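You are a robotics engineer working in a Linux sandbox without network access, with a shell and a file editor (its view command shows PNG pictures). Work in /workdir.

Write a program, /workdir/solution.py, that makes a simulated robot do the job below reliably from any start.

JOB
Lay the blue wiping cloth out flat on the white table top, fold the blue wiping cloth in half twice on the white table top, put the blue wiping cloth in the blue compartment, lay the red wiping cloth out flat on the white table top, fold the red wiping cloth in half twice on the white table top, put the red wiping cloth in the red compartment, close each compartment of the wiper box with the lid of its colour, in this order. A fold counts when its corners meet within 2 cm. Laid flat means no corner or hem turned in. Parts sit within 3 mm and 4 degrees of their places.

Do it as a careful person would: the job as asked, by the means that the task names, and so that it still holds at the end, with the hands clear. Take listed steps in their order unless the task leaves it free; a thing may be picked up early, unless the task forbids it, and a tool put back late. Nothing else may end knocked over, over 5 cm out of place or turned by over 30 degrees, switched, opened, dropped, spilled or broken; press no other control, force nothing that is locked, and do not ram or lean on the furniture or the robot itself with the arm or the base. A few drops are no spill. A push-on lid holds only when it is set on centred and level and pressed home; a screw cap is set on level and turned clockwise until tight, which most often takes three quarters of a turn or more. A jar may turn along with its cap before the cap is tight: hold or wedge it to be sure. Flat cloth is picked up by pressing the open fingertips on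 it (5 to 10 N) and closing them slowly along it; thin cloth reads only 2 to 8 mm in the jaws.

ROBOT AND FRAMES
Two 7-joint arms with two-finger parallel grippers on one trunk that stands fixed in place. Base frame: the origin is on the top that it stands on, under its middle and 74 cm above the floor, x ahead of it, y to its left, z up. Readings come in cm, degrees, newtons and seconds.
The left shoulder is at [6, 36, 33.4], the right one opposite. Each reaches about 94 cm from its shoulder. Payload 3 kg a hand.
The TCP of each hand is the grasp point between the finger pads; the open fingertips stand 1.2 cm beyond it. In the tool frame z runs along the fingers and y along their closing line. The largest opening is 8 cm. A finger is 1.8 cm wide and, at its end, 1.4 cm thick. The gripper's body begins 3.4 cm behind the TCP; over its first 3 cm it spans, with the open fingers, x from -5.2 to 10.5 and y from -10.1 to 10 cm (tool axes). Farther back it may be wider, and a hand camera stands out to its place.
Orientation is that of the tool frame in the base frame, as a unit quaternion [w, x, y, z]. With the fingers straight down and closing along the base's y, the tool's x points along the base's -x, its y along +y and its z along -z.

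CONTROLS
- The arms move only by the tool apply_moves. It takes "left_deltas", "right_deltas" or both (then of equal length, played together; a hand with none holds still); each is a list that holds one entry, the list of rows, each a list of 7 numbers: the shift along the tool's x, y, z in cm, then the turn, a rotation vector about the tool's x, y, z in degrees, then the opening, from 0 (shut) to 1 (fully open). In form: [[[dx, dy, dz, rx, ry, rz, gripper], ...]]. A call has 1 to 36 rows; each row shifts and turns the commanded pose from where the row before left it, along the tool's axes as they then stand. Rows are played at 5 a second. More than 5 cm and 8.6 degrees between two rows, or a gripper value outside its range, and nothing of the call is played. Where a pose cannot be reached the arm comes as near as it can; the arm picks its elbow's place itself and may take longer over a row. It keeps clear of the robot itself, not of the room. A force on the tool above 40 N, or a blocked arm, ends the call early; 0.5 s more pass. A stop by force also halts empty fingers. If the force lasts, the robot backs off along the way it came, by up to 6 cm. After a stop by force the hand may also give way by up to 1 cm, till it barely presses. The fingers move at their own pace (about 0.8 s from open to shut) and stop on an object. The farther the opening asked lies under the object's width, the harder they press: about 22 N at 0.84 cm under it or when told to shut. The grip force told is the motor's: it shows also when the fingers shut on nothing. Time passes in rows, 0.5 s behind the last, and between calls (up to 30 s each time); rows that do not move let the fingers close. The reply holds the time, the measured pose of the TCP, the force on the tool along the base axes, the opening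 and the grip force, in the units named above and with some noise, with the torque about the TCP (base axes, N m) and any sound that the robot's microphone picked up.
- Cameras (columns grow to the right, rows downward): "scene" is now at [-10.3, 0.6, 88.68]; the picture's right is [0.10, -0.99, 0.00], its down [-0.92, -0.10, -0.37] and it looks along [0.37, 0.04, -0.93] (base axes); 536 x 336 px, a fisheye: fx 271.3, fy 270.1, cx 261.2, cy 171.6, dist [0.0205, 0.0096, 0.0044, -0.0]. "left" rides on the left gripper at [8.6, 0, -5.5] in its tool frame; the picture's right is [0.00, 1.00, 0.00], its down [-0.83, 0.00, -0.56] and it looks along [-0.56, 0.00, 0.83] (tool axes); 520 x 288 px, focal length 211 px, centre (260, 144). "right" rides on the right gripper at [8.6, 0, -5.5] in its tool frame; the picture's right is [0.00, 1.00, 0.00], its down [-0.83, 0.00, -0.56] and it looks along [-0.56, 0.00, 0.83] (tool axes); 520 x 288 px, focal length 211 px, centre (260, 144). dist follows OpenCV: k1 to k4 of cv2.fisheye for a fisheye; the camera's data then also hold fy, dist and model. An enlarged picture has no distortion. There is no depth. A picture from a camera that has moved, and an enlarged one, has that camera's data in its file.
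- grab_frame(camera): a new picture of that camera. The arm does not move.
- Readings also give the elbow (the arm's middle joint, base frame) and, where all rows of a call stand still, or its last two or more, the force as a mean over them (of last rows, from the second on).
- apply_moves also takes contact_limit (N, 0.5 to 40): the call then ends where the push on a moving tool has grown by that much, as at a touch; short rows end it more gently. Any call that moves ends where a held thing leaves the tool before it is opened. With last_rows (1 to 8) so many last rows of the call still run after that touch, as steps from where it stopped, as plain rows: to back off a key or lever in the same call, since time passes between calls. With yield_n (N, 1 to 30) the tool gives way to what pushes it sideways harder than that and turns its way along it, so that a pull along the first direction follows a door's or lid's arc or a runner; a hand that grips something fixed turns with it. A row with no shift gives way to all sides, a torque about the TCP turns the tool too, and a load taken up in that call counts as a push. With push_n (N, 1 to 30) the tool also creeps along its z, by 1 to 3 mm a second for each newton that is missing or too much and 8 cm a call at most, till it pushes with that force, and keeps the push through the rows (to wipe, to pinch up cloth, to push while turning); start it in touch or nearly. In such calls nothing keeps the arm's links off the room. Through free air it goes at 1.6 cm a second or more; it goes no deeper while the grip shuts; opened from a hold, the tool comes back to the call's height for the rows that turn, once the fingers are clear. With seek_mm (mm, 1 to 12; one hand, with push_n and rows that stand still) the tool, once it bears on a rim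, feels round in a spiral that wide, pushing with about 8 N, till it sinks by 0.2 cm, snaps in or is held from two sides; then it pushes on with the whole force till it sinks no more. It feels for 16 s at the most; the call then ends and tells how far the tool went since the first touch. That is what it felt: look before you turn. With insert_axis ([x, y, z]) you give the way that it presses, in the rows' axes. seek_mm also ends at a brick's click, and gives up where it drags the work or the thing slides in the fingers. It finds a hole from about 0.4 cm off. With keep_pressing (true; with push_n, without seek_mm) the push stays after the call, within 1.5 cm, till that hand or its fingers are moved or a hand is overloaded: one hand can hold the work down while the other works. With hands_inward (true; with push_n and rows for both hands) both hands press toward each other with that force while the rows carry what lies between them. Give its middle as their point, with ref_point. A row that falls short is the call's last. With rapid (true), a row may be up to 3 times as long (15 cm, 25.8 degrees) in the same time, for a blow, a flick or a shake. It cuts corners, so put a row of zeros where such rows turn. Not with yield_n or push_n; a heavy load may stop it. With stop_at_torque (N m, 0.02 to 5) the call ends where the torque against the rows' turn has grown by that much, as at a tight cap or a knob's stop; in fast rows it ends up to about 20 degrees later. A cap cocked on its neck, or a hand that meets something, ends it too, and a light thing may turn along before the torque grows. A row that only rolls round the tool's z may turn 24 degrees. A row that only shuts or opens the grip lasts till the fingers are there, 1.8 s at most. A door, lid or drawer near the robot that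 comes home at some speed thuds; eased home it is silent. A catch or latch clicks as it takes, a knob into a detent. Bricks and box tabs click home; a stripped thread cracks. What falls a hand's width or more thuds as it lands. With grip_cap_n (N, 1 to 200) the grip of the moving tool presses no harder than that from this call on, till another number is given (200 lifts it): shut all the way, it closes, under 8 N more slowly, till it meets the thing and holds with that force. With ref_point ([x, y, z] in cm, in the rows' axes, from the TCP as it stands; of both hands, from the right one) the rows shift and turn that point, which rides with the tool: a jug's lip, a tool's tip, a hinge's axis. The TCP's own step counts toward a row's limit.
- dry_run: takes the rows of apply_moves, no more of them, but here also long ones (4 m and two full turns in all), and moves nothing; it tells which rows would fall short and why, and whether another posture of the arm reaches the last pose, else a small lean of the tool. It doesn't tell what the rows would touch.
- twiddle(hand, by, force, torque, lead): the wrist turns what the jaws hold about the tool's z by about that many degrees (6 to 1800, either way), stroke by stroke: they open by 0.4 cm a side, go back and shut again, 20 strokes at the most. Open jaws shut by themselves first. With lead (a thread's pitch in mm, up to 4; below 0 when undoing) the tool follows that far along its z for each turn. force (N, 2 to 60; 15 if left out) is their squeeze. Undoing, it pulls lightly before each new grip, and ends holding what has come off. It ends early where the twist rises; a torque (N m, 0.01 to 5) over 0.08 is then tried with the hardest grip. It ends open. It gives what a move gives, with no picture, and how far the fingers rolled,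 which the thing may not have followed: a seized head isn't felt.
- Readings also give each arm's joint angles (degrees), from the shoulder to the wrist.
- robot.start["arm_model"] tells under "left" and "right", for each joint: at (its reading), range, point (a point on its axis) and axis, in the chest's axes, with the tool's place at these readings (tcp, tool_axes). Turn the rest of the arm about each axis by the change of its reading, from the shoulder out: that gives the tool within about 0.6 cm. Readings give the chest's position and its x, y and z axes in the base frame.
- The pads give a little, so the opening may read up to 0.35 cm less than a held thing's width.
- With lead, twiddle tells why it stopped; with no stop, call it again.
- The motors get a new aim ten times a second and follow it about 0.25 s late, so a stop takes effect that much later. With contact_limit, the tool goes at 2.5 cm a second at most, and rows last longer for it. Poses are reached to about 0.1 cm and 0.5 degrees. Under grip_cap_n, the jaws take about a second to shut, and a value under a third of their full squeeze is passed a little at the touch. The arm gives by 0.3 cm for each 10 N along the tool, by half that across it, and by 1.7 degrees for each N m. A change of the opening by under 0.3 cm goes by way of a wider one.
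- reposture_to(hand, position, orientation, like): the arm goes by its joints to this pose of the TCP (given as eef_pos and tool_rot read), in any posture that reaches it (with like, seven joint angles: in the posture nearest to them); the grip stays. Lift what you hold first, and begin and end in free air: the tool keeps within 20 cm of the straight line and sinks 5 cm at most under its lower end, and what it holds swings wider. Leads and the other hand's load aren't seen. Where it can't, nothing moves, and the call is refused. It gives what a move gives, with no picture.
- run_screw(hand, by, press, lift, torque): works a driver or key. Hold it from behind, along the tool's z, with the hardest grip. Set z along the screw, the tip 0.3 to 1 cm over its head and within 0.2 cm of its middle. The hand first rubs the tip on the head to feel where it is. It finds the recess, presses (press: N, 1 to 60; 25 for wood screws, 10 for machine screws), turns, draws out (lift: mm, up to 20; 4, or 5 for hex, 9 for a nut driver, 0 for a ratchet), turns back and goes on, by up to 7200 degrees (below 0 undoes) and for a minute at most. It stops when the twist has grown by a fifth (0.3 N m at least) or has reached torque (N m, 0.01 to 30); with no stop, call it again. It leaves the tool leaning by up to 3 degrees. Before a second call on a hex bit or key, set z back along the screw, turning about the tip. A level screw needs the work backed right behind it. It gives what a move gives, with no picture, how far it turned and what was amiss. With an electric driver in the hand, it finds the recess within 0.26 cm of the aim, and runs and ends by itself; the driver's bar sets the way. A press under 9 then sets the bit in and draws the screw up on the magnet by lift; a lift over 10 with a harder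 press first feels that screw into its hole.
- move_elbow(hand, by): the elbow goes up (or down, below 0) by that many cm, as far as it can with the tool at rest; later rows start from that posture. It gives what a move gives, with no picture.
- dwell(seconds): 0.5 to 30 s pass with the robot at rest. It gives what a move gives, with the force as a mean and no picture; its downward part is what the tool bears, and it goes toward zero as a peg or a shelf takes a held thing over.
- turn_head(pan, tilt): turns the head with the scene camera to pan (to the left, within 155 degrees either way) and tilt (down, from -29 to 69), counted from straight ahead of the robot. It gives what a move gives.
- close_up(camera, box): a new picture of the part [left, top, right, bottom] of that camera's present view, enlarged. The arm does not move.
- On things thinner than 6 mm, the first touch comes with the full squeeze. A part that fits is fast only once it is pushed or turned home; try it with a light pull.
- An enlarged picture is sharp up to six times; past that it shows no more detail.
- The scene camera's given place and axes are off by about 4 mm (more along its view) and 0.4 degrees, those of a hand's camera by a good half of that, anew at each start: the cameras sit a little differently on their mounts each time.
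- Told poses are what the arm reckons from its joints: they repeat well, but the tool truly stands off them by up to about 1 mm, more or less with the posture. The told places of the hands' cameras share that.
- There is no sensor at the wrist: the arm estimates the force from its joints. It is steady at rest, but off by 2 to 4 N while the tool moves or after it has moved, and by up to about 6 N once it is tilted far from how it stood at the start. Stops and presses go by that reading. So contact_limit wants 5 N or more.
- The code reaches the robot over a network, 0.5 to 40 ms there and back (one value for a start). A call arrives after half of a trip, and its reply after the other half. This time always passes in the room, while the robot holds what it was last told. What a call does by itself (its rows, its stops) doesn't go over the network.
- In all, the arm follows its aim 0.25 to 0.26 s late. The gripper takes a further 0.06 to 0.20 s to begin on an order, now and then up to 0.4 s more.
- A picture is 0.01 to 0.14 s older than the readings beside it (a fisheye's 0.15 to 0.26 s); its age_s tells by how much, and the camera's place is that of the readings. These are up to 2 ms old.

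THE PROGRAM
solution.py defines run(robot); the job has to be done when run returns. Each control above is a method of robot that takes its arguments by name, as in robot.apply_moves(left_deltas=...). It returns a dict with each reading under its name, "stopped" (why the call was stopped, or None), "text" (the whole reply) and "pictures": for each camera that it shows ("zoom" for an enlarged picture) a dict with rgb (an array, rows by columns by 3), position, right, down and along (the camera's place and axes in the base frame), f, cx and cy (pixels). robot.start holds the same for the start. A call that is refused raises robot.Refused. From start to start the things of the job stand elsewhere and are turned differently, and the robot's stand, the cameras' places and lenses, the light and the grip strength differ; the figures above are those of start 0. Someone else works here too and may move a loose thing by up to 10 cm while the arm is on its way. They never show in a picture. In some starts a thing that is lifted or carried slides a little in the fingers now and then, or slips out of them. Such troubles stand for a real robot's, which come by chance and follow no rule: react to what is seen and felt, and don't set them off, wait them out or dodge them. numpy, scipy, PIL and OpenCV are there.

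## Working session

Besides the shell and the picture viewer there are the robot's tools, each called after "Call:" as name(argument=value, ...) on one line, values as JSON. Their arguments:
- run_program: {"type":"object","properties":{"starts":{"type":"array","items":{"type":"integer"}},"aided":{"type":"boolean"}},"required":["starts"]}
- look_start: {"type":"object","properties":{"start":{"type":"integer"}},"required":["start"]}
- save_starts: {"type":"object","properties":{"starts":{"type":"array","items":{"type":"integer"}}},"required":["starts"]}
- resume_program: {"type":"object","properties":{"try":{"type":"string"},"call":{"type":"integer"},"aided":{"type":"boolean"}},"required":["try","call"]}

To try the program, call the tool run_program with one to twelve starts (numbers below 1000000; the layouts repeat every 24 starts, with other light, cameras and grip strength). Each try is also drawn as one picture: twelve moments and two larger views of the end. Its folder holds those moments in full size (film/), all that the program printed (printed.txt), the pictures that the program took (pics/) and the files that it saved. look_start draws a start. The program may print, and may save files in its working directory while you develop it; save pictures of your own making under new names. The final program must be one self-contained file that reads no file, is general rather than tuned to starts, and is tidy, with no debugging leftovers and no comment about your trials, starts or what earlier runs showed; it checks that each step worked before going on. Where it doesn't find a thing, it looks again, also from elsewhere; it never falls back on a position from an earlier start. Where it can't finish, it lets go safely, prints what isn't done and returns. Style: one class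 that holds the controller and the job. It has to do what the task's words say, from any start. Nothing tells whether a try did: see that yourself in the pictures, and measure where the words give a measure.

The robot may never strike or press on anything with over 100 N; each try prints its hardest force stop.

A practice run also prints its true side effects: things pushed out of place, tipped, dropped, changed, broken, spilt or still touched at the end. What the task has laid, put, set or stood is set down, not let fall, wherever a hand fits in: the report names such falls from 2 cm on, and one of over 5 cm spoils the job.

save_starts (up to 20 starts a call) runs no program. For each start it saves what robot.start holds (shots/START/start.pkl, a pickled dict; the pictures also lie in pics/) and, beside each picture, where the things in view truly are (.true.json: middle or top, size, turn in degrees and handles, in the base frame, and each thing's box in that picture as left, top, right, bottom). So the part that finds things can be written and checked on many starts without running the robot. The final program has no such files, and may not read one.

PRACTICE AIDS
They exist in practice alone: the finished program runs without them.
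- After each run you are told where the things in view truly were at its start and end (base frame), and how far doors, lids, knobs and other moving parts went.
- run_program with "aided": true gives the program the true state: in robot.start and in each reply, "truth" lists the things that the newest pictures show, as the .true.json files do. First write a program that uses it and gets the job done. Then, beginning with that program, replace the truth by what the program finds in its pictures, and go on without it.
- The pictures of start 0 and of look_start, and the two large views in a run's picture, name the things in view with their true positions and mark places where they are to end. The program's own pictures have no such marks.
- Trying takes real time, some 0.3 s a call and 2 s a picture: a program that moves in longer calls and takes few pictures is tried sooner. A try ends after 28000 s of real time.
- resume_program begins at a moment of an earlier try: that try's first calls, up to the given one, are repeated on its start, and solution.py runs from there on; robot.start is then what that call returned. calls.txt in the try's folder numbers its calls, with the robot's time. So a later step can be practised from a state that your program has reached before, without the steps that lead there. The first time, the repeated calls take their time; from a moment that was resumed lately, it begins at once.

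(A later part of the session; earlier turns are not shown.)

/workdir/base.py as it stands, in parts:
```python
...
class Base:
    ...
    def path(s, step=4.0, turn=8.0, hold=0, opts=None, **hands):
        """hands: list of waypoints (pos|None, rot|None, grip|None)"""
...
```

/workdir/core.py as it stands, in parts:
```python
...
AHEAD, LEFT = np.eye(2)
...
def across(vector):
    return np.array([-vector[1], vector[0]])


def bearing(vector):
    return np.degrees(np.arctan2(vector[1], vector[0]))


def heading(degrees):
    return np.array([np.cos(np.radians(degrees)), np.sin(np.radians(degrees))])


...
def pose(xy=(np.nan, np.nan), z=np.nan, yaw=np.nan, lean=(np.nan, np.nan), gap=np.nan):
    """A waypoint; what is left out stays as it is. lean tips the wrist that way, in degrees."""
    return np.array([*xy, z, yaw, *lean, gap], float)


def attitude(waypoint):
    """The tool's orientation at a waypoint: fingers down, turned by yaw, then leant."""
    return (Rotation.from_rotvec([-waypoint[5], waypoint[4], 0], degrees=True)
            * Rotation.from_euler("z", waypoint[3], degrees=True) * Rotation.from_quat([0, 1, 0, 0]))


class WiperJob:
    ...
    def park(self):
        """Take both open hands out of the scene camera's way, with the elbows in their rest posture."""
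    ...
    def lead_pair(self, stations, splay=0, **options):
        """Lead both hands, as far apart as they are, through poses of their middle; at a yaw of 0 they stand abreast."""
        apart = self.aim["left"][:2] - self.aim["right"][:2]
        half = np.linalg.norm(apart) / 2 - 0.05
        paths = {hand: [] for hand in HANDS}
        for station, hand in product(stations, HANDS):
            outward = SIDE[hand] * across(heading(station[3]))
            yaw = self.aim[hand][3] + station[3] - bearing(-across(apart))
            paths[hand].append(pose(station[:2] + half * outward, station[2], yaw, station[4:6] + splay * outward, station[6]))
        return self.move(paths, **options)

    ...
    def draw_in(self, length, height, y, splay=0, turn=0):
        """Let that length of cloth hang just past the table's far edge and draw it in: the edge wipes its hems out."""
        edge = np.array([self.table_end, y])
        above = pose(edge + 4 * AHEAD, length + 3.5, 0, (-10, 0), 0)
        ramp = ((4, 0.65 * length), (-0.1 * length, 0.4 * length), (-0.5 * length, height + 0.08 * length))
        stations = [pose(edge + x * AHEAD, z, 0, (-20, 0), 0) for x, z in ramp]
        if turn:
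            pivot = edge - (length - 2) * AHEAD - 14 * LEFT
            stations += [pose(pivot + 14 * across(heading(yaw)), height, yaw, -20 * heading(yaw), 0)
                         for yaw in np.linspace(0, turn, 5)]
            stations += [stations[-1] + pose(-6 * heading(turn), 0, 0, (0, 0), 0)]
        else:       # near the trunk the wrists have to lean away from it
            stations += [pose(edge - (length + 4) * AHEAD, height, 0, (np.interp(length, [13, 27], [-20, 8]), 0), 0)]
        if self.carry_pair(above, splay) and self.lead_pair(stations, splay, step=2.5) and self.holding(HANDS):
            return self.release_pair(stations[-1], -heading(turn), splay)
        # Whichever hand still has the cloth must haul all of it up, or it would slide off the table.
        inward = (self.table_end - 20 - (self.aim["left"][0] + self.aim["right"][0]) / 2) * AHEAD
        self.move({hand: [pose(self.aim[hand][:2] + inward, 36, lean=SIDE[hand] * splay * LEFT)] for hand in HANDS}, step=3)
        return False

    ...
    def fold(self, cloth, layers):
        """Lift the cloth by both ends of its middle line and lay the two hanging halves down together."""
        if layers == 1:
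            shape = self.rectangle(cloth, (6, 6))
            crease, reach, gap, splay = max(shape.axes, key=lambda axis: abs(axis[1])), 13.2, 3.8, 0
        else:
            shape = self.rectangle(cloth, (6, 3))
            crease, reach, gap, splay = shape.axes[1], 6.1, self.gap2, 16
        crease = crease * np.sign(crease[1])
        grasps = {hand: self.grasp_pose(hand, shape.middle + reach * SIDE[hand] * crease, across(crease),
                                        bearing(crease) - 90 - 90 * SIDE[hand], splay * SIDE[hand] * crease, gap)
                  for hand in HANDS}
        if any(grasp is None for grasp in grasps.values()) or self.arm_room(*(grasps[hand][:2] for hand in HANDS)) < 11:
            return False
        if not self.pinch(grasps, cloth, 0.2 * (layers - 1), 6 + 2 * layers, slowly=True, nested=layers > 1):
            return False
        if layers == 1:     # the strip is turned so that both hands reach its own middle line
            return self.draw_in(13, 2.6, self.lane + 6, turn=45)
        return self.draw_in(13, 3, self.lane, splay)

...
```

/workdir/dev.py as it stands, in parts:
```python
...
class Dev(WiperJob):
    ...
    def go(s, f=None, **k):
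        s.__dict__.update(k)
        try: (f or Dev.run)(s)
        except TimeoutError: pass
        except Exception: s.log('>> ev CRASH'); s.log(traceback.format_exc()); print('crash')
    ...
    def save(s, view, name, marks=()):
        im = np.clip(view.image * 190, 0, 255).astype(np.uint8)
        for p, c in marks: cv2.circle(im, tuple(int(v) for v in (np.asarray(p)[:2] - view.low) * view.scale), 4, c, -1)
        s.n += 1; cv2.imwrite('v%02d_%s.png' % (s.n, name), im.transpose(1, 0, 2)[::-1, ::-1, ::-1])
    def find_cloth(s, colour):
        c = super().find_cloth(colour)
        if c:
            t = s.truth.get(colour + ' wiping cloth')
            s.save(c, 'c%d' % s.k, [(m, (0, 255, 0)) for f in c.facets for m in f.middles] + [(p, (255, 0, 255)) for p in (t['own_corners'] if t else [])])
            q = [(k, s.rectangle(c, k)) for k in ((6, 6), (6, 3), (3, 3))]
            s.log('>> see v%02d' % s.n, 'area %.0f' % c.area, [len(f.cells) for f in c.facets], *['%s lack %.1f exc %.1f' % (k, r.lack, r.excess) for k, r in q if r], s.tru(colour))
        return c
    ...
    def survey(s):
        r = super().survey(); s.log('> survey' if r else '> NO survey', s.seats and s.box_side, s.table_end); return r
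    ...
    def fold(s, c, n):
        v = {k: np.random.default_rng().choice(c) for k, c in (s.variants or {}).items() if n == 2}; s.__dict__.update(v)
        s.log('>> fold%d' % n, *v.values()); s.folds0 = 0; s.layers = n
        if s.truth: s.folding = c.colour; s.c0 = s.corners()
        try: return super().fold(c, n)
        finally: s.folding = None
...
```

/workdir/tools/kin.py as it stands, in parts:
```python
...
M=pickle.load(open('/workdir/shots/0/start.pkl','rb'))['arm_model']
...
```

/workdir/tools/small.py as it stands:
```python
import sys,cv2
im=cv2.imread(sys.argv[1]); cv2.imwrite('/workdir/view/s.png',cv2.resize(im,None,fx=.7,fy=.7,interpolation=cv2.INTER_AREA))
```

```bash
cd /workdir && sed -n '800,$p' core.py; cat dev.py; ls; ls tools
```

```text
        return self.picture("left")

    def read_seat(self, camera, guess):
        """The opening of a compartment, which is darker than its rim."""
        view = self.top_view(camera, guess.middle - 14, guess.middle + 14, 20, RIM)
        seat = self.fit_square(view, -view.image.min(2), guess.middle, guess.angle, OPENING)
        return seat if seat and abs(seat.side - OPENING) < 0.6 else None

    def squares_in_sight(self, camera, colour, height):
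        """Rough places of the squares of that colour: a lid, turned as its dark handle is, or a compartment."""
        view = self.top_view(camera, (0, self.lane + 10), (self.table_end + 10, self.lane + 100), 5, height)
        bright, tint = view.image.max(2), self.tint(view, colour)
        centre = (np.argwhere(disc(51)) - 25) / 5
        squares = []
        for outline in self.outlines(view, self.painted(view, colour, 0.15), 150):
            middle, sides, angle = cv2.minAreaRect(outline)
            levels = self.sample(view, bright, middle + centre)
            handle = centre[(levels < 0.8 * np.median(levels)) & (self.sample(view, tint, middle + centre) < 0.12)]
            has_handle = len(handle) > 80
            bar = bearing(np.linalg.eigh(np.cov(handle.T))[1][:, 1]) if has_handle else 0
            if 16 < min(sides) and max(sides) < 25:
                squares.append(SimpleNamespace(middle=np.array(middle), angle=nearest_turn(angle, bar, 90),
                                               side=np.mean(sides), has_handle=has_handle))
        return squares

    def search(self, colour, has_handle):
        """Look over the box and what lies beside it, from one place after the other."""
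        for x, y in ((36, 24), (28, 38), (46, 36), (36, 8)):
            camera = self.look_down(np.array([x, self.box_side + y]), 38)
            yield from (square for square in self.squares_in_sight(camera, colour, 1) if square.has_handle == has_handle)

    def find_seat(self, colour):
        """The exact place of an open compartment, or None."""
        for guess in chain([self.seats[colour]], self.search(colour, False)):
            seat = self.read_seat(self.look_down(guess.middle), guess)
            if seat:
                self.seats[colour] = seat
                return seat
        return None

    def calibrate(self):
        """See one compartment from opposite turns of the hand: what differs is the error of its camera."""
        for hand in HANDS:
            self.centre_camera(hand)
        seat = self.find_seat("blue")
        cameras = [self.look_down(seat.middle, yaw=yaw) for yaw in (90, -90)] if seat else []
        seen = [self.read_seat(camera, seat) for camera in cameras]
        if seen and all(seen):
            error = (seen[1].middle - seen[0].middle) / 2
            nearer = (cameras[0]["position"][2] - RIM) * (1 - 2 * OPENING / (seen[0].side + seen[1].side))
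            self.hand_errors["left"] += [error @ cameras[0]["right"][:2], error @ cameras[0]["down"][:2], nearer]

    def read_lid(self, camera, colour, guess, height, edges=(0, 90, 180, 270)):
        """The exact place of a lid, with the height of its plate from how large it looks."""
        view = self.top_view(camera, guess.middle - 15, guess.middle + 15, 20, height)
        chroma = view.image[..., 2 * (colour == "blue")] - view.image[..., 1]
        lid = self.fit_square(view, chroma, guess.middle, guess.angle, guess.side, edges)
        if lid:
            place = camera["position"] + (np.r_[lid.middle, height] - camera["position"]) * LID / lid.side
            lid.middle, lid.top, lid.colour = place[:2], place[2], colour
        return lid

    def find_lid(self, colour, near=None):
        """A lid as seen from straight above it, or None."""
        for guess in chain(filter(None, [near]), self.search(colour, True)):
            above = guess.middle
            for _ in range(3):
                camera = self.look_down(above)
                lids = [square for square in self.squares_in_sight(camera, colour, 3) if square.has_handle]
                if not lids:
                    break
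                lid = self.read_lid(camera, colour, lids[0], 3)
                if lid and np.linalg.norm(lid.middle - above) < 3:
                    return lid
                above = lids[0].middle
        return None

    @staticmethod
    def lid_grip(place, top, gap):
        """The pose on the handle of a lid at that place; the wrist leans along the handle, away from the shoulder."""
        yaw = nearest_turn(place.angle, bearing(place.middle - SHOULDER["left"]) - 5, 180)
        return pose(place.middle, top + 1.95, yaw, 28 * heading(yaw), gap)

    def held_lid(self, colour):
        """Where the lid in the hand is, by the three edges that the hand's camera sees; None if it is not there."""
        aim = self.aim["left"]
        guess = SimpleNamespace(middle=aim[:2], angle=aim[3], side=LID)
        if not 1 < self.width("left") < 2.5:
            return None
        return self.read_lid(self.picture("left"), colour, guess, aim[2] - 1.95, edges=(90, 180, 270))

    def move_lid(self, lid, place, top):
        """Take a lid by its handle, trim it over that place, press it down there lightly and let it go."""
        if (self.travel({"left": self.lid_grip(lid, lid.top + 5, 5)}, 15)
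                and self.move({"left": [self.lid_grip(lid, lid.top, 5)]}, step=2, contact_limit=12)
                and self.move({"left": [pose(gap=0)]}) and self.held_lid(lid.colour)):
            self.move({"left": self.arc("left", self.lid_grip(place, RIM + 4, 0), RIM + 6.5)}, step=2.5)
            self.move({"left": [self.lid_grip(place, top + 2, 0)]}, step=1.5, hold=1, contact_limit=12)
            held = self.held_lid(lid.colour)
            trim = place.middle - held.middle if held else 0
            self.move({"left": [pose(place.middle + trim, top + 3.4), pose(z=top + 1.55)]}, step=0.25, contact_limit=10)
        self.move({"left": [pose(gap=5), pose(), pose(z=15)]}, step=2.5)

    def close(self, colour):
        """Set the lid on its compartment until it is seen to sit there, centred and home."""
        for _ in range(9):
            lid = self.find_lid(colour, self.lids.get(colour))
            if not lid:
                return False
            if lid.top < 3:
                self.lid_rests.setdefault(colour, lid)
                place, top = self.find_seat(colour), SEATED
                lid = self.find_lid(colour, lid)
            elif np.linalg.norm(lid.middle - self.seats[colour].middle) < 0.25 and abs(lid.top - SEATED) < 0.25:
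                return True
            else:           # it sits badly and hides its seat, so it goes back to the table first
                place, top = self.lid_rests.get(colour), LID_TOP
            if not lid or not place:
                return False
            self.move_lid(lid, place, top)
            self.lids[colour] = place
        return False

    # ------------------------------------------------------------------ the job

    def put_away(self, colour, other):
        """Look at the cloth and take the step that its shape calls for, until it lies in its compartment."""
        misses = clearings = turn_overs = 0
        areas = []                              # how much of the table the cloth covered before each smoothing
        folds, stroked = self.folds0, False       # a shape counts as folded only if the steps before have led to it
        self.held_edge = LEFT
        for _ in range(self.rounds):
            self.park()
            cloth = self.find_cloth(colour)
            if not cloth:
                if misses > 4:
                    return False
                self.fetch_back(colour)
                misses, folds = misses + 1, 0
                continue
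            if other and clearings < 4 and self.clear_work_place(other, cloth):
                clearings += 1
                continue
            stuck = misses % 4 == 3
            flat = not stuck and self.fits(cloth, (6, 6), 1.75 if stroked else 1.35, 2.0)
            stroked = not flat and not stroked and self.fits(cloth, (6, 6), 2.3, 2.0) and self.stroke(cloth)
            if stroked:
                continue
            if flat and turn_overs < 2 and self.corner_stands_up(cloth):
                flat, turn_overs = False, turn_overs + 1
            pad = folds == 2 and not stuck and cloth.area < 280 and self.neat_pad(cloth)
            if pad:
                worked = self.stow(pad)
                if worked and self.lies_stowed(colour):
                    return True
            elif folds and not stuck and self.fits(cloth, (6, 3), 1.5, 1.4):
                worked, folds = self.fold(cloth, 2), 2
            elif flat:
                worked, folds = self.fold(cloth, 1), 1
            else:
                self.park()
                areas = [cloth.area] if folds else areas + [cloth.area]
                if len(areas) > 4 and max(areas[-4:]) < areas[-5] + 60:
                    stuck, areas = True, []
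                worked, folds = self.smooth(cloth, stuck, misses % 4), 0
            misses = 0 if worked else misses + 1
        return False

    def get_ready(self):
        """Clear the view, find the box and true up the hand cameras."""
        self.park()
        for pan in (0, 25, -15, 45):
            self.call("turn_head", pan=pan, tilt=58)
            if self.survey():
                self.calibrate()
                return True
        return False

    def run(self):
        steps = [("find the wiper box", self.get_ready),
                 ("flatten, fold and put away the blue cloth", self.put_away, "blue", "red"),
                 ("flatten, fold and put away the red cloth", self.put_away, "red", None),
                 ("close the blue compartment", self.close, "blue"),
                 ("close the red compartment", self.close, "red"),
                 ("see that the blue lid still sits", self.close, "blue")]
        try:
            while steps and steps[0][1](*steps[0][2:]):
                steps.pop(0)
        except self.robot.Refused as refusal:
            print("The robot refused a move:", refusal)
        self.park()
        for name, *_ in steps:
            print("Not done:", name)


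def run(robot):
    WiperJob(robot).run()

import time, pickle, os, traceback
def R(x, n=1):
    return str(np.round(np.asarray(x, float), n).tolist()).replace(' ', '')
class Dev(WiperJob):
    rounds = 40; cap = 1e9; folds0 = 0; extents = shortfall = 0; neck = 1.8; lead = 3; stowing = False; stop_at_hang = False; beyond = 0.3; bite = 6.2; bites = None; gap2 = 8; reach2 = 6.1; accept = False; variants = None
    def __init__(s, robot):
        s.lf = open('log.txt', 'w'); s.t0 = time.time(); s.n = 0; s.k = 0; s.truth = {}
        if 'left_eef_pos' not in robot.start: robot.start.update(robot.dwell(seconds=0.5))
        super().__init__(robot)
    def go(s, f=None, **k):
        s.__dict__.update(k)
        try: (f or Dev.run)(s)
        except TimeoutError: pass
        except Exception: s.log('>> ev CRASH'); s.log(traceback.format_exc()); print('crash')
    def log(s, *a): print('[%d %.0f|%.0f]' % (s.k, s.state['time_s'], time.time() - s.t0), *a, file=s.lf, flush=True)
    def call(s, control, **a):
        s.k += 1
        if s.state['time_s'] > s.cap: raise TimeoutError
        try: r = super().call(control, **a)
        except s.robot.Refused as e: s.log('>> REFUSED', control, e); raise
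        if isinstance(r.get('truth'), list): s.truth.update({t['name']: t for t in r['truth']})
        if control in ('apply_moves', 'reposture_to'):
            for h in HANDS:
                if h + '_deltas' in a or a.get('hand') == h:
                    s.log(control[:3], h[0], R(r[h + '_eef_pos'], 2), 'F', R(r[h + '_wrist_force'], 0), 'w', r[h + '_gripper_width'], 'q', R(r[h + '_joint angles'], 0).replace('.0', ''))
            if r['stopped']: s.log('>> STOP', r['stopped'][:90])
            for l in r['text'].split('\n'):
                if 'reach' in l or 'sound' in l or 'heard' in l: s.log('>> !', l[:200])
        return r
    def tru(s, colour):
        t = s.truth.get(colour + ' wiping cloth')
        if not t: return ''
        c = np.array(t['own_corners']); d = np.sort(np.linalg.norm(c[:, None] - c, axis=2), 1)
        return 'open %.2f top %.1f pair %.1f all %.1f %s' % (t['lies_open'], t['top_z'], d[:, 1].max(), d.max(), R(c))
    def save(s, view, name, marks=()):
        im = np.clip(view.image * 190, 0, 255).astype(np.uint8)
        for p, c in marks: cv2.circle(im, tuple(int(v) for v in (np.asarray(p)[:2] - view.low) * view.scale), 4, c, -1)
        s.n += 1; cv2.imwrite('v%02d_%s.png' % (s.n, name), im.transpose(1, 0, 2)[::-1, ::-1, ::-1])
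    def find_cloth(s, colour):
        c = super().find_cloth(colour)
        if c:
            t = s.truth.get(colour + ' wiping cloth')
            s.save(c, 'c%d' % s.k, [(m, (0, 255, 0)) for f in c.facets for m in f.middles] + [(p, (255, 0, 255)) for p in (t['own_corners'] if t else [])])
            q = [(k, s.rectangle(c, k)) for k in ((6, 6), (6, 3), (3, 3))]
            s.log('>> see v%02d' % s.n, 'area %.0f' % c.area, [len(f.cells) for f in c.facets], *['%s lack %.1f exc %.1f' % (k, r.lack, r.excess) for k, r in q if r], s.tru(colour))
        return c
    def sight_cloth(s, hand, cloth):
        r = super().sight_cloth(hand, cloth); s.log('> shift', hand, R(r.shift, 2), '%.2f' % r.likeness); return r
    def line_offset(s, *a):
        r = super().line_offset(*a); s.log('> line %.2f' % r); return r
    def pinch(s, grasps, *a, **k):
        r = super().pinch(grasps, *a, **k); s.log('>> pinch', r, *['%s %s w%.2f' % (h[0], R(g[[0, 1, 3]], 0).replace('.0', ''), s.width(h)) for h, g in grasps.items()]); s.stowing and s.shot(['left']); return r
    def survey(s):
        r = super().survey(); s.log('> survey' if r else '> NO survey', s.seats and s.box_side, s.table_end); return r
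    def tt(s, n):
        t = s.truth.get(n); return '%s %s yaw %s tilt %s' % (n, R(t.get('centre', t.get('top'))), t['yaw'], t.get('tilt')) if t else ''
    def read_seat(s, camera, guess):
        r = super().read_seat(camera, guess); s.log('>> seat', r and R([*r.middle, r.angle, r.side], 2), s.tt('wiper box')); return r
    def read_lid(s, camera, colour, *a, **k):
        r = super().read_lid(camera, colour, *a, **k); s.log('>> lid', r and R([*r.middle, r.angle, r.top], 2), s.tt(colour + ' lid'), s.tt('wiper box')); return r
    def calibrate(s):
        super().calibrate(); s.log('>> calib', R(list(s.hand_errors.values()), 2))
    def lies_stowed(s, colour):
        s.extents = 0; r = super().lies_stowed(colour)
        s.save(s.top_view(s.state['pictures']['left'], s.seats[colour].middle - 13, s.seats[colour].middle + 13, 10, 1.2), 'box%d' % s.k); s.log('>> inbox', r, R(s.extents), s.tru(colour))
        return r or s.accept
    def stroke(s, q): s.log('>> stroke'); return super().stroke(q)
    def fetch_back(s, c): s.log('>> fetch'); return super().fetch_back(c)
    folding = None; layers = 0
    def corners(s): return np.array(s.truth[s.folding + ' wiping cloth']['own_corners'])
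    def fold(s, c, n):
        v = {k: np.random.default_rng().choice(c) for k, c in (s.variants or {}).items() if n == 2}; s.__dict__.update(v)
        s.log('>> fold%d' % n, *v.values()); s.folds0 = 0; s.layers = n
        if s.truth: s.folding = c.colour; s.c0 = s.corners()
        try: return super().fold(c, n)
        finally: s.folding = None
    filming = False; shots = ()
    def shot(s, hands):
        if not s.filming: return
        s.shots += tuple(cv2.resize(s.call('close_up', camera=h, box=[185, 148, 335, 288])['pictures']['zoom']['rgb'], (225, 210), interpolation=cv2.INTER_AREA) for h in hands)
        L = list(s.shots) + [s.shots[0] * 0] * (-len(s.shots) % 6)
        cv2.imwrite('shots.png', (255 * (np.vstack([np.hstack(L[i:i + 6]) for i in range(0, len(L), 6)])[:, :, ::-1] / 255) ** .6).astype(np.uint8))
    rising = False
    def drawn(s, name):
        cr = unit(s.position('left')[:2] - s.position('right')[:2]); s.order = o = np.lexsort((-s.c0[:, 2], (s.c0 - s.position('left'))[:, :2] @ across(cr) > 0)); D = (s.corners() - s.c0)[o, :2]
        s.log('> shut', name, s.width('right'), s.width('left'), 'drawn', R(D @ across(cr)), 'side', R(D @ cr)); s.shot(['left'])
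    def shut(s, hands, gap, slowly, draw=(0, 0)):
        f2 = s.folding and s.layers == 2 and list(hands) == ['left']
        if f2:
            s.drawn('R')
            if s.filming: super().shut(hands, 6, slowly); s.drawn('6'); super().shut(hands, 4, slowly); s.drawn('4')
        if s.stowing and s.filming:
            s.shot(['left']); draw = np.array(draw) / 3
            for g in (3.2, 1.6): super().shut(hands, g, slowly, draw); s.shot(['left'])
        super().shut(hands, gap, slowly, draw)
        if s.stowing: s.shot(['left'])
        if f2: s.drawn('g%.1f' % gap)
    def stow(s, pad):
        s.log('> bite', s.bite); s.stowing = True
        try: return super().stow(pad)
        finally: s.stowing = False
    def carry_pair(s, *a):
        if s.folding:
            cr = unit(s.position('left')[:2] - s.position('right')[:2]); m = (s.position('left') + s.position('right'))[:2] / 2
            s.log('> drawn', R((s.c0[:, :2] - m) @ across(cr)), R((s.c0[:, :2] - m) @ cr), R((s.corners()[:, :2] - m) @ across(cr)), R((s.corners()[:, :2] - m) @ cr))
        if s.folding and s.layers == 2: s.drawn('up')
        r = super().carry_pair(*a)
        if s.folding: s.log('> hang', s.width('right'), s.width('left'), R(s.corners()))
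        if s.folding and s.layers == 2:
            s.shot(['left']); c = s.corners()[s.order] - s.position('left'); s.log('>> in', R(14.9 - np.hypot(c[:, 0], c[:, 2])))
            if s.stop_at_hang: raise TimeoutError
        return r
    def neat_pad(s, c):
        s.extents = 0; r = super().neat_pad(c); s.save(s.top_view(s.state['pictures']['left'], c.middle - 12, c.middle + 12, 10, 0.9), 'pad%d' % s.k)
        s.log('>> pad', bool(r), R(s.extents), s.tru(c.colour))
        if not r and s.accept and np.max(s.extents) < 11 and np.max(s.extents) > 0: return s.last_pad
        return r
    def read_pad(s, v): s.last_pad = super().read_pad(v); return s.last_pad
    def corner_stands_up(s, c):
        s.shortfall = -9; r = super().corner_stands_up(c); t = s.truth.get(c.colour + ' wiping cloth')
        s.log('>> ev cor%.1f' % s.shortfall + ('(%.1f)' % max(t['own_corners'], key=lambda p: p[0] - p[1])[2] if t else '')); return r
    def clear_work_place(s, *a):
        r = super().clear_work_place(*a)
        if r: s.log('>> ev clr')
        return r
    def move_lid(s, lid, *a): s.log('>> ev lid'); return super().move_lid(lid, *a)
    def close(s, c):
        r = super().close(c); s.log('>> ev %s%s@%.0f' % (c, 'OK' if r else 'FAIL', s.state['time_s'])); return r
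class Exp(Dev):
    box = [185, 168, 335, 288]; splay = 16
    def rows(s, hands, gaps, rises=0, slides=0):
        n = len(gaps); rises = np.linspace(0, rises, n + 1)[1:]; slides = np.linspace(0, slides, n + 1)[1:]
        return s.move({h: [pose(s.aim[h][:2] + d * SIDE[h] * s.crease, s.aim[h][2] + r, gap=min(g, s.aim[h][6]) if gaps[-1] <= gaps[0] else g) for g, r, d in zip(gaps, rises, slides)] for h in hands})
    def to(s, hands, gap, rise=0, slide=0, rep=1):
        g0 = max(s.aim[h][6] for h in hands); n = max(1, int(abs(g0 - gap) / 0.5)); return s.rows(hands, np.repeat(np.linspace(g0, gap, n + 1)[1:], rep), rise, slide)
    def shot(s, hands):
        s.shots += tuple(cv2.resize(s.call('close_up', camera=h, box=s.box)['pictures']['zoom']['rgb'], (400, 320), interpolation=cv2.INTER_AREA) for h in hands)
        L = list(s.shots) + [s.shots[0] * 0] * (-len(s.shots) % 4)
        cv2.imwrite('shots.png', (255 * (np.vstack([np.hstack(L[i:i + 4])[::-1] for i in range(0, len(L), 4)])[:, :, ::-1] / 255) ** 0.6).astype(np.uint8))
    def look(s, name, hands=('left',)):
        s.shot(hands); D = (s.corners() - s.c0)[s.order, :2]
        s.log('> T', name, s.width('right'), s.width('left'), R(D @ across(s.crease)), R(D @ s.crease))
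def run(robot):
    s = Exp(robot); s.park(); s.survey(); col = 'blue'; rng = np.random.default_rng()
    s.folding = col; s.c0 = c0 = s.corners(); s.crease = crease = heading(41.3); L = across(crease); mid = np.array([41.1, -2.9]) + rng.uniform(-.12, .12, 2)
    s.order = order = np.lexsort((-c0[:, 2], (c0[:, :2] - mid) @ L > 0)); Lh, Rh = ['left'], ['right']; z0 = {}
    def begin(gap, splay=16, reach=(6.1, 6.1), off=0, F=10):
        s.splay = splay
        g = {h: s.grasp_pose(h, mid + r * SIDE[h] * crease + off * (h == 'left') * L, L, bearing(crease) - 90 - 90 * SIDE[h], splay * SIDE[h] * crease, gp) for h, r, gp in zip(HANDS, reach, np.broadcast_to(gap, 2))}
        s.travel(g); s.move({h: [pose(z=4.4), pose(z=2.4)] for h in HANDS}, step=3, hold=1)
        s.press({h: g[h][:2] for h in HANDS}, 1.6, F); z0.update({h: s.position(h)[2] for h in HANDS})
    def up(r, l, step=0.5): s.move({h: [pose(z=z0[h] + u)] for h, u in zip(HANDS, (r, l)) if u is not None}, step=step)
    def hang():
        dz = s.aim['right'][2] - s.aim['left'][2]
        s.move({h: [pose(z=s.aim[h][2] + 15)] for h in HANDS}, step=2, hold=3); s.shot(HANDS); c = s.corners()[order] - s.position('left')
        s.log('>> in', s.width('right'), s.width('left'), R(14.9 - np.hypot(c[:, :2] @ L, c[:, 2])), 'y', R(c[:, :2] @ crease))
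    def inn(wait=0):
        if wait: s.call('dwell', seconds=wait)
        s.shot(Lh); c = s.corners()[order] - s.position('left')
        s.log('>> in', s.width('right'), s.width('left'), s.state['left_grip_force'], R(14.9 - np.hypot(c[:, :2] @ L, c[:, 2])), 'y', R(c[:, :2] @ crease))
    def soft(n, hands=Lh): s.move({h: [pose(gap=0)] for h in hands}, grip_cap_n=n)
    def again(gap, hands=HANDS, F=10):
        s.move({h: [pose(z=z0[h] + 0.9), pose(gap=gap)] for h in hands}); s.press({h: s.aim[h][:2].copy() for h in hands}, 1.6, F)
    def shut(hands=HANDS): s.move({h: [pose(gap=0)] for h in hands})
    def prs(hands=Lh, F=10): s.press({h: s.aim[h][:2].copy() for h in hands}, 1.6, F)
    def opn(g, hands=Lh): s.move({h: [pose(gap=g)] for h in hands})
    def say(name): D = (s.corners() - s.c0)[s.order, :2]; s.log('> T', name, s.width('right'), s.width('left'), R(D @ L), s.state['left_eef_pos'][2], s.state['left_wrist_force'][2])
    def G(h, y, gap, splay=16): return s.grasp_pose(h, mid + y * crease, L, bearing(crease) - 90 - 90 * SIDE[h], splay * SIDE[h] * crease, gap)
    def down(hands, F=10):
        s.move({h: [pose(z=4.4), pose(z=2.4)] for h in hands}, step=3, hold=1); prs(hands, F); z0.update({h: s.position(h)[2] for h in hands})
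    def lay():
        s.draw_in(13, 3, s.lane, s.splay); s.park(); s.find_cloth(col); c = s.corners()[order]; c[:, :2] -= c[:, :2].mean(0); s.log('>> res', R(c.T))
    begin((8,3.7)); s.to(Rh,1.8); up(.3,None); shut(Rh); up(2,None); s.to(Lh,1.2); s.look('1.2'); up(None,.1); soft(3); s.look('soft'); up(None,2); s.look('lift'); opn(4.6); s.look('open'); up(None,.6); prs(); s.look('prs'); s.to(Lh,3.2); s.look('3.2'); s.to(Lh,1.8); s.look('1.8'); up(None,.3); soft(200); up(2,2); s.look('up'); s.shot=lambda h:0; hang()

base.py
core.py
dev.py
exp.py
old
pics
runs
shots
solution.py
start0
tools
view
cz.py
ds.py
ed.py
exp_f2.py
exp_g.py
exp_h.py
exp_pad.py
exp_page.py
exp_par.py
exp_stow.py
f2stat.py
flatstat.py
h.sh
hang.py
kin.py
last.sh
lg.sh
m.py
off.py
ov.py
overview.py
par.py
pg.sh
r.sh
rect.py
rl.py
setrun.py
sm.py
small.py
stowstat.py
```

```bash
cd /workdir && cat tools/exp_page.py | head -80; cat tools/h.sh tools/r.sh tools/setrun.py tools/ed.py; ls runs | tr '\n' ' ' | cut -c1-3000
```

```text
def run(robot):
    P = dict(gap=3.6, inside=2.8, reach=(5.4, 6.4), over=0, lean=25, endz=2.9, sweep=2.6, dirn=1); P.update(PARAMS)
    s = Dev(robot); s.park(); s.survey(); col = P.get('col', 'blue'); c = s.find_cloth(col); q = s.rectangle(c, (6, 3))
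    crease = q.axes[1] * np.sign(q.axes[1][1]); L = -across(crease) * P['dirn']
    C = lambda: np.array(s.truth[col + ' wiping cloth']['own_corners'])
    c0 = C(); far = c0[np.argsort(c0[:, :2] @ L)[2:]].mean(0)[:2]
    rel = lambda: R(np.c_[(C()[:, :2] - far) @ L, (C()[:, :2] - far) @ crease, C()[:, 2]])
    def look(h='right'):
        z = s.call('close_up', camera=h, box=[150, 100, 370, 288])['pictures']['zoom']
        s.n += 1; cv2.imwrite('z%02d.png' % s.n, z['rgb'][::-1, ::-1, ::-1]); s.log('>>', s.width('right'), s.width('left'), rel())
    splay = 18; end = q.middle - 14.7 * L
    side = {h: P['reach'][h == 'left'] * SIDE[h] * crease for h in HANDS}
    g = {h: s.grasp_pose(h, end + side[h] + (P['inside'] - P['gap'] / 2) * L, L, bearing(crease) - 90 - 90 * SIDE[h], splay * SIDE[h] * crease - P.get('tip', 0) * L, P['gap']) for h in HANDS}
    s.travel(g); sh = np.mean([s.cloth_shift(h, c)[1] for h in HANDS], 0); end = end + sh
    s.move({h: [pose(g[h][:2] + sh, 5), pose(z=2.45)] for h in HANDS}, step=3)
    s.press(HANDS, P.get('F', 8))
    s.move({h: [pose(end + side[h] + P['inside'] * L, s.aim[h][2] - P['gap'] / 2 * np.radians(P.get('tip', 0)), gap=0)] for h in HANDS}, step=0.25); look()
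    path = lambda pts: {h: [pose(end + side[h] + a * L, z, lean=l * L + splay * SIDE[h] * crease, gap=gp) for a, z, l, gp in pts] for h in HANDS}
    a0, a1 = P['inside'], 29.4 - P['inside'] + P['over']; ln = P['lean']
    s.move(path([(a0, 2.5, 0, 0), (6, 7, 0, 0), (11, 10, 5, 0), (16, 11, 10, 0)]), step=2); look()
    s.move(path([(21, 9, 20, 0), (a1 - 1.5, 5.5, ln, 0), (a1, P['endz'], ln, 0)]), step=1.5); look()
    s.move(path([(a1 + 0.5, P['endz'] + 0.3, ln, 3.2)]), step=0.3, hold=1); look()
    s.move(path([(a1 + 3, P['sweep'] + 0.2, 10, 3.2), (a1 + 7, P['sweep'], 0, 3.2)]), step=1.2); look()
    s.park(); s.find_cloth(col); s.log('>>', rel())
python3 - "$1" <<'P' | python3 /workdir/tools/setrun.py
import sys; print(open('/workdir/tools/exp_h.py').read().replace('STEPS', sys.argv[1].replace('\n', '\n    ')))
P
d=$(ls -d /workdir/runs/* | tail -1); date +%T; grep -E "> T|>> in|>> res|STOP|CRASH|> shut" $d/log.txt | cut -c1-120; python3 /workdir/tools/small.py $d/shots.png
import sys; sys.path.insert(0,'/workdir/tools'); from ed import *
d=Src('/workdir/dev.py'); d.t=d.t[:d.t.index('class Exp' if 'class Exp' in d.t else 'def run(robot)')]+sys.stdin.read(); d.save()
import re
class Src:
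    def __init__(s,f='/workdir/core.py'): s.f=f; s.t=open(f).read()
    def rep(s,a,b):
        assert s.t.count(a)==1,(s.t.count(a),a); s.t=s.t.replace(a,b)
    def span(s,name):
        m=re.search(r'(    @\w+\n)?    def %s\(.*?\n(?=\n(    @|    def |    # ---|\n)|\Z)'%name,s.t,re.S); assert m,name; return m.span()
    def method(s,name,text):
        a,b=s.span(name); s.t=s.t[:a]+(text.strip('\n')+'\n'+s.t[b:] if text else s.t[b+1:])
    def after(s,name,text):
        a,b=s.span(name); s.t=s.t[:b]+'\n'+text.strip('\n')+'\n'+s.t[b:]
    def save(s):
        open(s.f,'w').write(s.t); t=open('/workdir/core.py').read()+open('/workdir/dev.py').read(); compile(t,'solution.py','exec'); open('/workdir/solution.py','w').write(t)
003_start0 004_start0 004_start1 004_start12 004_start6 005_start6 006_start6 007_start6 008_start6 009_start6 010_start6 011_start6 012_start6 013_start6 014_start6 015_start6 016_start6 017_start6 018_start6 019_start0 019_start1 019_start2 019_start3 019_start4 019_start5 020_start1 020_start2 020_start3 020_start4 020_start5 020_start7 020_start8 020_start9 021_start0 022_start0 023_start0 024_start0 025_start0 026_start1 026_start10 026_start11 026_start13 026_start18 026_start2 026_start3 026_start4 026_start5 026_start7 026_start8 026_start9 027_start4 028_start18 029_start18 030_start1 030_start18 030_start3 030_start4 030_start7 030_start9 031_start4 032_start7 033_start7 034_start7 035_start7 036_start7 037_start7 038_start7 039_start7 040_start0 040_start1 040_start12 040_start14 040_start18 040_start2 040_start21 040_start3 040_start4 040_start5 040_start7 040_start9 041_start3 042_start3 043_start3 044_start3 045_start3 046_start3 047_start3 048_start3 049_start3 050_start3 051_start1002 051_start1009 051_start1010 051_start1012 051_start1013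 051_start1014 051_start1016 051_start1018 051_start1019 051_start1021 051_start1022 051_start1023 052_start3 053_start3 054_start3 055_start3 056_start3 057_start2400 057_start2403 057_start2407 057_start2409 057_start2412 057_start2416 057_start2417 057_start2419 057_start2420 057_start2421 057_start2422 057_start2423 058_start3 059_start3 060_start1009 060_start1010 060_start1012 060_start1018 060_start1019 060_start1023 060_start2400 060_start2403 060_start2409 060_start2412 060_start2417 060_start2420 061_start1018 061_start1019 061_start1023 061_start2403 061_start2409 061_start2410 061_start2411 061_start2415 061_start2417 061_start2427 061_start2433 061_start2441 062_start3 063_start3 064_start3 065_start3 066_start3 067_start3 068_start1002 068_start1009 068_start1010 068_start1012 068_start1013 068_start1014 068_start1018 068_start1019 068_start1022 068_start2409 068_start2412 068_start2416 069_start3 070_start3 071_start3 072_start3 073_start3 074_start3 075_start3 076_start3 077_start3 078_start3 079_start3 080_start3 081_start3 082_start3000 082_start3001 082_start3002 082_start3003 082_start3004 082_start3005 082_start3006 082_start3007 082_start3008 082_start3009 082_start3010 082_start3011 083_start3 084_start3 
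```

```bash
cd /workdir && cat tools/kin.py; cat /tmp/k.py; cat tools/sm.py; sed -n 60,100p runs/040_start3/calls.txt | cut -c1-150
```

```text
import pickle, numpy as np
from scipy.spatial.transform import Rotation as Rot
from scipy.optimize import least_squares
M=pickle.load(open('/workdir/shots/0/start.pkl','rb'))['arm_model']
def down(yaw=0.0, tilt=0.0):
    return Rot.from_euler('z', yaw, degrees=True) * Rot.from_quat([0, 1, 0, 0]) * Rot.from_euler('y', tilt, degrees=True)
def fk(h,q):
    m=M[h]; R=np.eye(3); t=np.zeros(3); pts=[]
    for a,p,ax,qq in zip(m['at'],m['point'],m['axis'],q):
        pts.append(R@p+t+[0,0,33.4])
        Q=Rot.from_rotvec(np.array(ax)*np.radians(qq-a)).as_matrix()
        t=R@(p-Q@p)+t; R=R@Q
    return R@m['tcp']+t+[0,0,33.4], R@np.array(m['tool_axes']).T, np.array(pts)
def ik(h,p,R):
    m=M[h]; lo,hi=np.array(m['range']).T; lo=lo.copy(); hi=hi.copy(); lo[6]=-400; hi[6]=400
    sg=1 if h=='right' else -1
    az=np.degrees(np.arctan2(p[1]+36*sg,p[0]-6))
    x=R.apply([0,1,0]); yaw=np.degrees(np.arctan2(x[1],x[0]))-90
    q7=(sg*(az-yaw)+45+180)%360-180-45
    def f(q):
        a,B,_=fk(h,q)
        return np.r_[a-p,Rot.from_matrix(B@R.as_matrix().T).as_rotvec(degrees=True),0.003*q[2]]
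    r=least_squares(f,[sg*az,10,0,135,0,40,q7],bounds=(lo,hi))
    return r.x,np.abs(r.fun[:6]).max(),fk(h,r.x)[2]
if __name__=='__main__':
    np.set_printoptions(precision=0,suppress=True)
    for z in (1.5,7,15,30,48):
        for r in (18,23,28,33,38,76,80):
            print(z,r,end=': ')
            for t in ((0,15,25,35) if r<50 else (0,-15)):
                q,e,P=ik('right',np.array([6+r,-36,z]),down(0,t))
                print('t%d'%t,q[[1,2,3,5]],'x%.0f'%P[2][0],'X' if e>.1 else '',end=' | ')
            print()
import sys; sys.path.insert(0,'/workdir/tools'); sys.path.insert(0,'/workdir')
from kin import *
from core import attitude,pose
np.set_printoptions(precision=0,suppress=True,linewidth=200)
print(M['left']['range'])
def ik2(h,p,R):
    m=M[h]; lo,hi=np.array(m['range']).T; best=None
    for q3 in (0,):
        q0=np.clip([30,45,q3,60,0,60,115],lo+1,hi-1)
        for q7 in (115,-60):
            q0[6]=np.clip(q7,lo[6]+1,hi[6]-1)
            def f(q):
                a,B,_=fk(h,q); return np.r_[a-p,Rot.from_matrix(B@R.as_matrix().T).as_rotvec(degrees=True),0.003*q[2]]
            r=least_squares(f,q0,bounds=(lo,hi)); e=np.abs(r.fun[:6]).max()
            if best is None or e<best[0]: best=(e,r.x)
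    return best
for y in (-14,-10,-6,-2,2):
    for a in (25,35,45,55):
        w=pose((64,y),0,90,(a,-16)); e,q=ik2('right',w[:3],attitude(w)); print(y,a,'%.1f'%e,q,end=' | ')
    print()
for x in (36,40,44):
    for a in (-25,-15):
        w=pose((x,-6),2.6,90,(a,-16)); e,q=ik2('right',w[:3],attitude(w)); print(x,a,'%.1f'%e,q,end=' | ')
    print()
#!/usr/bin/env python3
# sm.py RUN [starts]: one compact line of events per start
import sys,glob,re
run=sys.argv[1]
for d in sorted(glob.glob(f'/workdir/runs/{run}_*'),key=lambda d:int(d.split('start')[1])):
    if len(sys.argv)>2 and d.split('start')[1] not in sys.argv[2:]: continue
    o=[]
    for l in open(d+'/log.txt'):
        if '>> see' in l:
            v=re.search(r'v(\d+) area (\d+)',l); m=re.search(r'\((\d), (\d)\) lack (\S+) exc (\S+)',l); t=re.search(r'pair (\S+) all (\S+)',l)
            if m and m[2]=='6': o.append(f'{v[1]}:F{m[3]}')
            elif m and float(m[3])<3: o.append(f"{v[1]}:{'S' if m[1]=='6' else 'P'}{m[3]}/{m[4]}"+(f"({t[1] if m[1]=='6' else t[2]})" if t else ''))
            else: o.append(str(round(int(v[2])/8.4)))
        elif '>> pinch' in l:
            w=re.findall(r' w(\S+)',l); k='H' if len(w)==2 else l.split()[5]
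            o.append((k if 'True' in l else k+'x')+('['+','.join(x.lstrip('0') for x in w)+']' if o and o[-1].startswith('fold2') else ''))
        elif '>> fold' in l: o.append('_'.join(l.split()[3:]))
        elif '>> stroke' in l: o.append('st')
        elif '>> fetch' in l: o.append('FETCH')
        elif '>> inbox' in l or '>> pad' in l: t=re.search(r'all (\S+)',l); o.append(('BOX' if 'inbox' in l else 'PAD')+l.split()[4][0]+(f'({t[1]})' if t else '')+('@'+l.split()[1].split('|')[0] if 'inbox' in l else ''))
        elif 'STOP' in l: o.append('!'+('force' if 'force' in l else 'left' if 'left the' in l else 'block' if 'block' in l else 'touch')+l.split()[0][1:])
        elif '>> !' in l: o.append('!'+('reach' if 'reach' in l else 'snd')+l.split()[0][1:])
        elif 'REFUSED' in l: o.append('!REF')
        elif '>> ev' in l: o.append('_'.join(l.split()[4:]))
    print(d.split('start')[1]+':',' '.join(o))
60 118.1 s apply_moves
61 121.6 s apply_moves
62 126.6 s reposture_to
63 129.3 s reposture_to
64 129.3 s grab_frame
65 129.4 s close_up
66 137.0 s apply_moves
67 137.0 s grab_frame
68 137.0 s grab_frame
69 138.4 s apply_moves
70 139.5 s apply_moves
71 140.2 s apply_moves
72 144.0 s apply_moves
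73 144.7 s apply_moves
74 149.6 s apply_moves
75 154.8 s apply_moves
76 156.5 s apply_moves
77 161.7 s apply_moves
78 166.9 s reposture_to
79 172.3 s reposture_to
80 172.3 s grab_frame
81 172.3 s close_up
82 175.8 s apply_moves
83 175.8 s grab_frame
84 175.9 s grab_frame
85 177.2 s apply_moves
86 178.3 s apply_moves
87 179.2 s apply_moves
88 183.3 s apply_moves
89 184.0 s apply_moves
90 187.1 s apply_moves
91 193.0 s apply_moves
92 194.9 s apply_moves
93 200.2 s apply_moves
94 202.0 s reposture_to
95 204.0 s reposture_to
96 204.0 s grab_frame
97 204.0 s close_up
98 208.3 s apply_moves
99 208.3 s grab_frame
100 208.3 s grab_frame
```

```bash
cd /workdir && cp core.py old/core_0240.py && cp dev.py old/dev_0240.py && cat > /tmp/k2.py <<'E'
import sys; sys.path.insert(0,'/workdir/tools'); sys.path.insert(0,'/workdir')
from kin import *
from core import attitude,pose
np.set_printoptions(precision=2,suppress=True,linewidth=200)
print(M['left']['range'], M['right']['range'])
for c in (-5,0,5):
    print(c, attitude(pose((0,0),0,90+c,(35,-16))).as_matrix().T.round(3).tolist())
E
python3 /tmp/k2.py; grep -n "" runs/040_start3/log.txt | sed -n '/^[0-9]*:\[8[0-9] /p;/^[0-9]*:\[9[0-7] /p' | cut -c1-170; nproc
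```

```text
[[-164.0, 164.0], [-99.0, 99.0], [-164.0, 164.0], [6.0, 174.0], [-164.0, 164.0], [-33.0, 179.0], [-209.0, 119.0]] [[-164.0, 164.0], [-99.0, 99.0], [-164.0, 164.0], [6.0, 174.0], [-164.0, 164.0], [-33.0, 179.0], [-209.0, 119.0]]
-5 [[-0.153, -0.966, -0.208], [-0.81, 0.002, 0.586], [-0.566, 0.259, -0.783]]
0 [[-0.082, -0.962, -0.259], [-0.82, -0.082, 0.566], [-0.566, 0.259, -0.783]]
5 [[-0.01, -0.952, -0.307], [-0.824, -0.166, 0.541], [-0.566, 0.259, -0.783]]
113:[80 172|558] > survey 26.2 62.0
114:[81 172|559] >> see v06 area 820 [36] (6, 6) lack 0.9 exc 0.1 open 0.99 top 1.5 pair 29.6 all 41.5 [[27.8,-13.8,0.3],[57.0,-14.0,0.4],[57.0,15.7,0.1],[27.4,14.6,0.1]]
115:[81 172|559] layers 1
116:[81 172|559] >> fold1 
117:[82 176|563] app r [42.39,-12.75,9.88] F [0.0,0.0,-0.0] w 4.02 q [11,9,20,150,-10,21,-50]
118:[82 176|563] app l [42.6,13.71,9.94] F [1.0,-1.0,0.0] w 4.02 q [10,9,20,151,-8,22,-53]
119:[83 176|564] > shift right [0.16,0.24] 1.00
120:[84 176|564] > shift left [-0.08,0.34] 1.00
121:[85 177|566] app r [42.55,-12.43,2.05] F [0.0,-0.0,0.0] w 4.02 q [20,24,8,146,-21,10,-42]
122:[85 177|566] app l [42.47,14.13,2.16] F [1.0,-1.0,2.0] w 4.02 q [14,23,12,148,-26,11,-40]
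123:[86 178|569] app r [42.68,-12.33,1.41] F [-2.0,-0.0,5.0] w 4.05 q [21,25,8,146,-21,10,-41]
124:[86 178|569] app l [42.54,14.06,1.41] F [-0.0,-0.0,2.0] w 4.02 q [15,25,10,147,-26,10,-40]
125:[87 179|572] app r [42.69,-12.31,1.4] F [-2.0,-2.0,9.0] w 4.05 q [21,25,8,146,-21,10,-41]
126:[87 179|572] app l [42.61,14.01,1.37] F [-2.0,1.0,12.0] w 4.02 q [15,25,10,147,-26,10,-40]
127:[88 183|585] app r [42.77,-12.27,1.39] F [-2.0,-2.0,10.0] w 0.24 q [21,25,8,146,-21,10,-41]
128:[88 183|585] app l [42.6,13.99,1.38] F [0.0,-1.0,8.0] w 0.24 q [15,25,11,147,-26,10,-40]
129:[89 184|588] app r [42.66,-12.39,2.75] F [1.0,-1.0,2.0] w 0.24 q [19,23,10,147,-20,11,-42]
130:[89 184|588] app l [42.48,14.09,2.77] F [-1.0,0.0,1.0] w 0.24 q [13,22,13,148,-25,12,-41]
131:[89 184|588] >> pinch True r [42,-13,90] w0.24 l [43,14,-90] w0.24
132:[89 184|588] > drawn [14.9,-14.3,-14.5,15.1] [-14.5,-14.9,14.8,13.9] [12.9,-12.9,-12.9,13.0] [-14.7,-14.7,15.0,14.2]
133:[90 187|599] app r [65.91,-11.9,16.43] F [-0.0,-1.0,0.0] w 0.24 q [11,26,12,113,-16,34,-56]
134:[90 187|599] app l [65.97,14.38,16.36] F [0.0,-1.0,-1.0] w 0.24 q [4,25,17,114,-19,34,-57]
135:[90 187|599] > hang 0.24 0.24 [[66.8,-13.5,2.0],[69.1,-13.2,2.2],[68.2,16.1,1.9],[67.0,15.3,1.8]]
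136:[91 193|622] app r [46.0,-16.4,2.45] F [-1.0,-0.0,0.0] w 0.24 q [42,34,-29,146,-59,-29,-55]
137:[91 193|622] app l [27.6,2.14,2.5] F [2.0,-0.0,0.0] w 0.24 q [101,26,-35,149,-13,18,34]
138:[92 195|629] app r [41.76,-20.67,2.14] F [0.0,0.0,1.0] w 3.24 q [-12,23,24,151,-52,12,-73]
139:[92 195|629] app l [23.47,-2.16,2.29] F [1.0,1.0,-0.0] w 3.24 q [70,22,-3,150,8,9,13]
140:[93 200|635] app r [53.04,-44.01,16.95] F [-1.0,1.0,-0.0] w 3.99 q [-50,4,40,142,-5,35,-96]
141:[93 200|635] app l [46.87,62.06,16.91] F [2.0,-2.0,1.0] w 4.02 q [12,6,-44,140,7,35,-128]
142:[94 202|637] rep r [53.01,-44.04,17.03] F [1.0,-0.0,1.0] w 3.99 q [-17,3,7,142,-1,35,-99]
143:[95 204|639] rep l [46.98,62.0,17.01] F [1.0,-0.0,0.0] w 4.02 q [-30,5,-2,140,0,36,-123]
144:[96 204|642] > survey 26.2 62.0
145:[97 204|643] >> see v07 area 409 [18] (6, 3) lack 1.0 exc 0.6 open 0.51 top 0.8 pair 0.4 all 29.8 [[55.9,-9.6,0.5],[55.9,-9.4,0.7],[36.1,12.7,0.5],[36.3,12.4,0.4]]
146:[97 204|643] layers 2
147:[97 204|643] >> fold2 5.6
2
```

```bash
cd /workdir && python3 - <<'E'
import sys; sys.path.insert(0,'tools'); from ed import *
s=Src()
s.rep('''            pivot = edge - (length - 2) * AHEAD - 14 * LEFT
            stations += [pose(pivot + 14 * across(heading(yaw)), height, yaw, -20 * heading(yaw), 0)
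                         for yaw in np.linspace(0, turn, 5)]
            stations += [stations[-1] + pose(-6 * heading(turn), 0, 0, (0, 0), 0)]
''','''            half = np.linalg.norm(self.aim["left"][:2] - self.aim["right"][:2]) / 2
            stations += [pose(edge + (x, y - half) + half * across(heading(yaw)), height, yaw, -lean * heading(yaw), 0)
                         for x, y, yaw, lean in self.SWING]
''')
s.rep("self.draw_in(13, 2.6, self.lane + 6, turn=45)","self.draw_in(13, 2.6, self.lane + 6, turn=90)")
s.rep('''            yaw = self.aim[hand][3] + station[3] - bearing(-across(apart))
''','''            yaw = self.aim[hand][3] + station[3] - bearing(-across(apart))
            yaw += np.radians(splay) / 2 * across(station[4:6] - self.aim[hand][4:6]) @ outward     # two leans add a twist
''')
s.save()
E
cat <<'E' | python3 tools/setrun.py
def run(robot):
    def f(s):
        s.park(); s.survey(); c = s.find_cloth('blue')
        s.fold(c, 1); s.park(); s.find_cloth('blue')
    Dev(robot).go(f, SWING=((-11, 0, 0, 20), (-11, 0, 22, 20), (-10, 0, 45, 20), (-7, 0, 68, 15), (-3, -1, 90, 10), (0.6, -3, 90, 10), (0.6, -5, 90, 10)))
E
```

```text
(no output)
```

Call:
resume_program(try="040_start3", call=81, aided=true)

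```text
start 3: the program ran to its end; ended at 210 s after 21 calls; force stops 0; side effects: none; picture: runs/085_start3/film.png
truly, at the start (base frame, cm): blue wiping cloth middle [48.5, -15.3, 1.8], its own corners [[47.1, -16.9, 0.1], [41.3, -9.3, 3.0], [44.9, -18.1, 5.2], [58.4, -21.1, 0.1]], 25% lying open; white table top top [19.5, 11.0, 0.0], turned 90.0 degrees; blue compartment top [48.3, 39.0, 0.4], turned 90.0 degrees; red wiping cloth middle [22.5, -16.7, 1.5], its own corners [[23.2, -27.4, 0.1], [26.2, -18.1, 0.1], [31.3, -6.5, 0.1], [14.7, -11.4, 0.1]], 32% lying open; red compartment top [28.7, 39.0, 0.4], turned 90.0 degrees; blue lid middle [14.7, 65.6, 1.8], turned 129.0 degrees; red lid middle [48.7, 61.6, 1.8], turned 94.0 degrees
truly, at the end (base frame, cm): blue wiping cloth middle [49.6, -9.8, 0.1], its own corners [[63.9, -2.9, -1.1], [64.2, -2.7, 0.0], [34.5, -3.2, 0.5], [34.8, -3.2, 0.4]], 51% lying open; white table top top [19.5, 11.0, 0.0], turned 90.0 degrees; blue compartment top [48.3, 39.0, 0.4], turned 90.0 degrees; red wiping cloth middle [47.6, -47.1, 2.2], its own corners [[45.8, -52.2, 0.1], [52.6, -44.9, 0.1], [56.3, -51.2, 0.5], [48.3, -45.9, 0.2]], 19% lying open; red compartment top [28.7, 39.0, 0.4], turned 90.0 degrees; red lid middle [48.7, 61.6, 1.8], turned 94.0 degrees; wiper box middle [38.5, 39.0, 2.5], turned 90.0 degrees
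```

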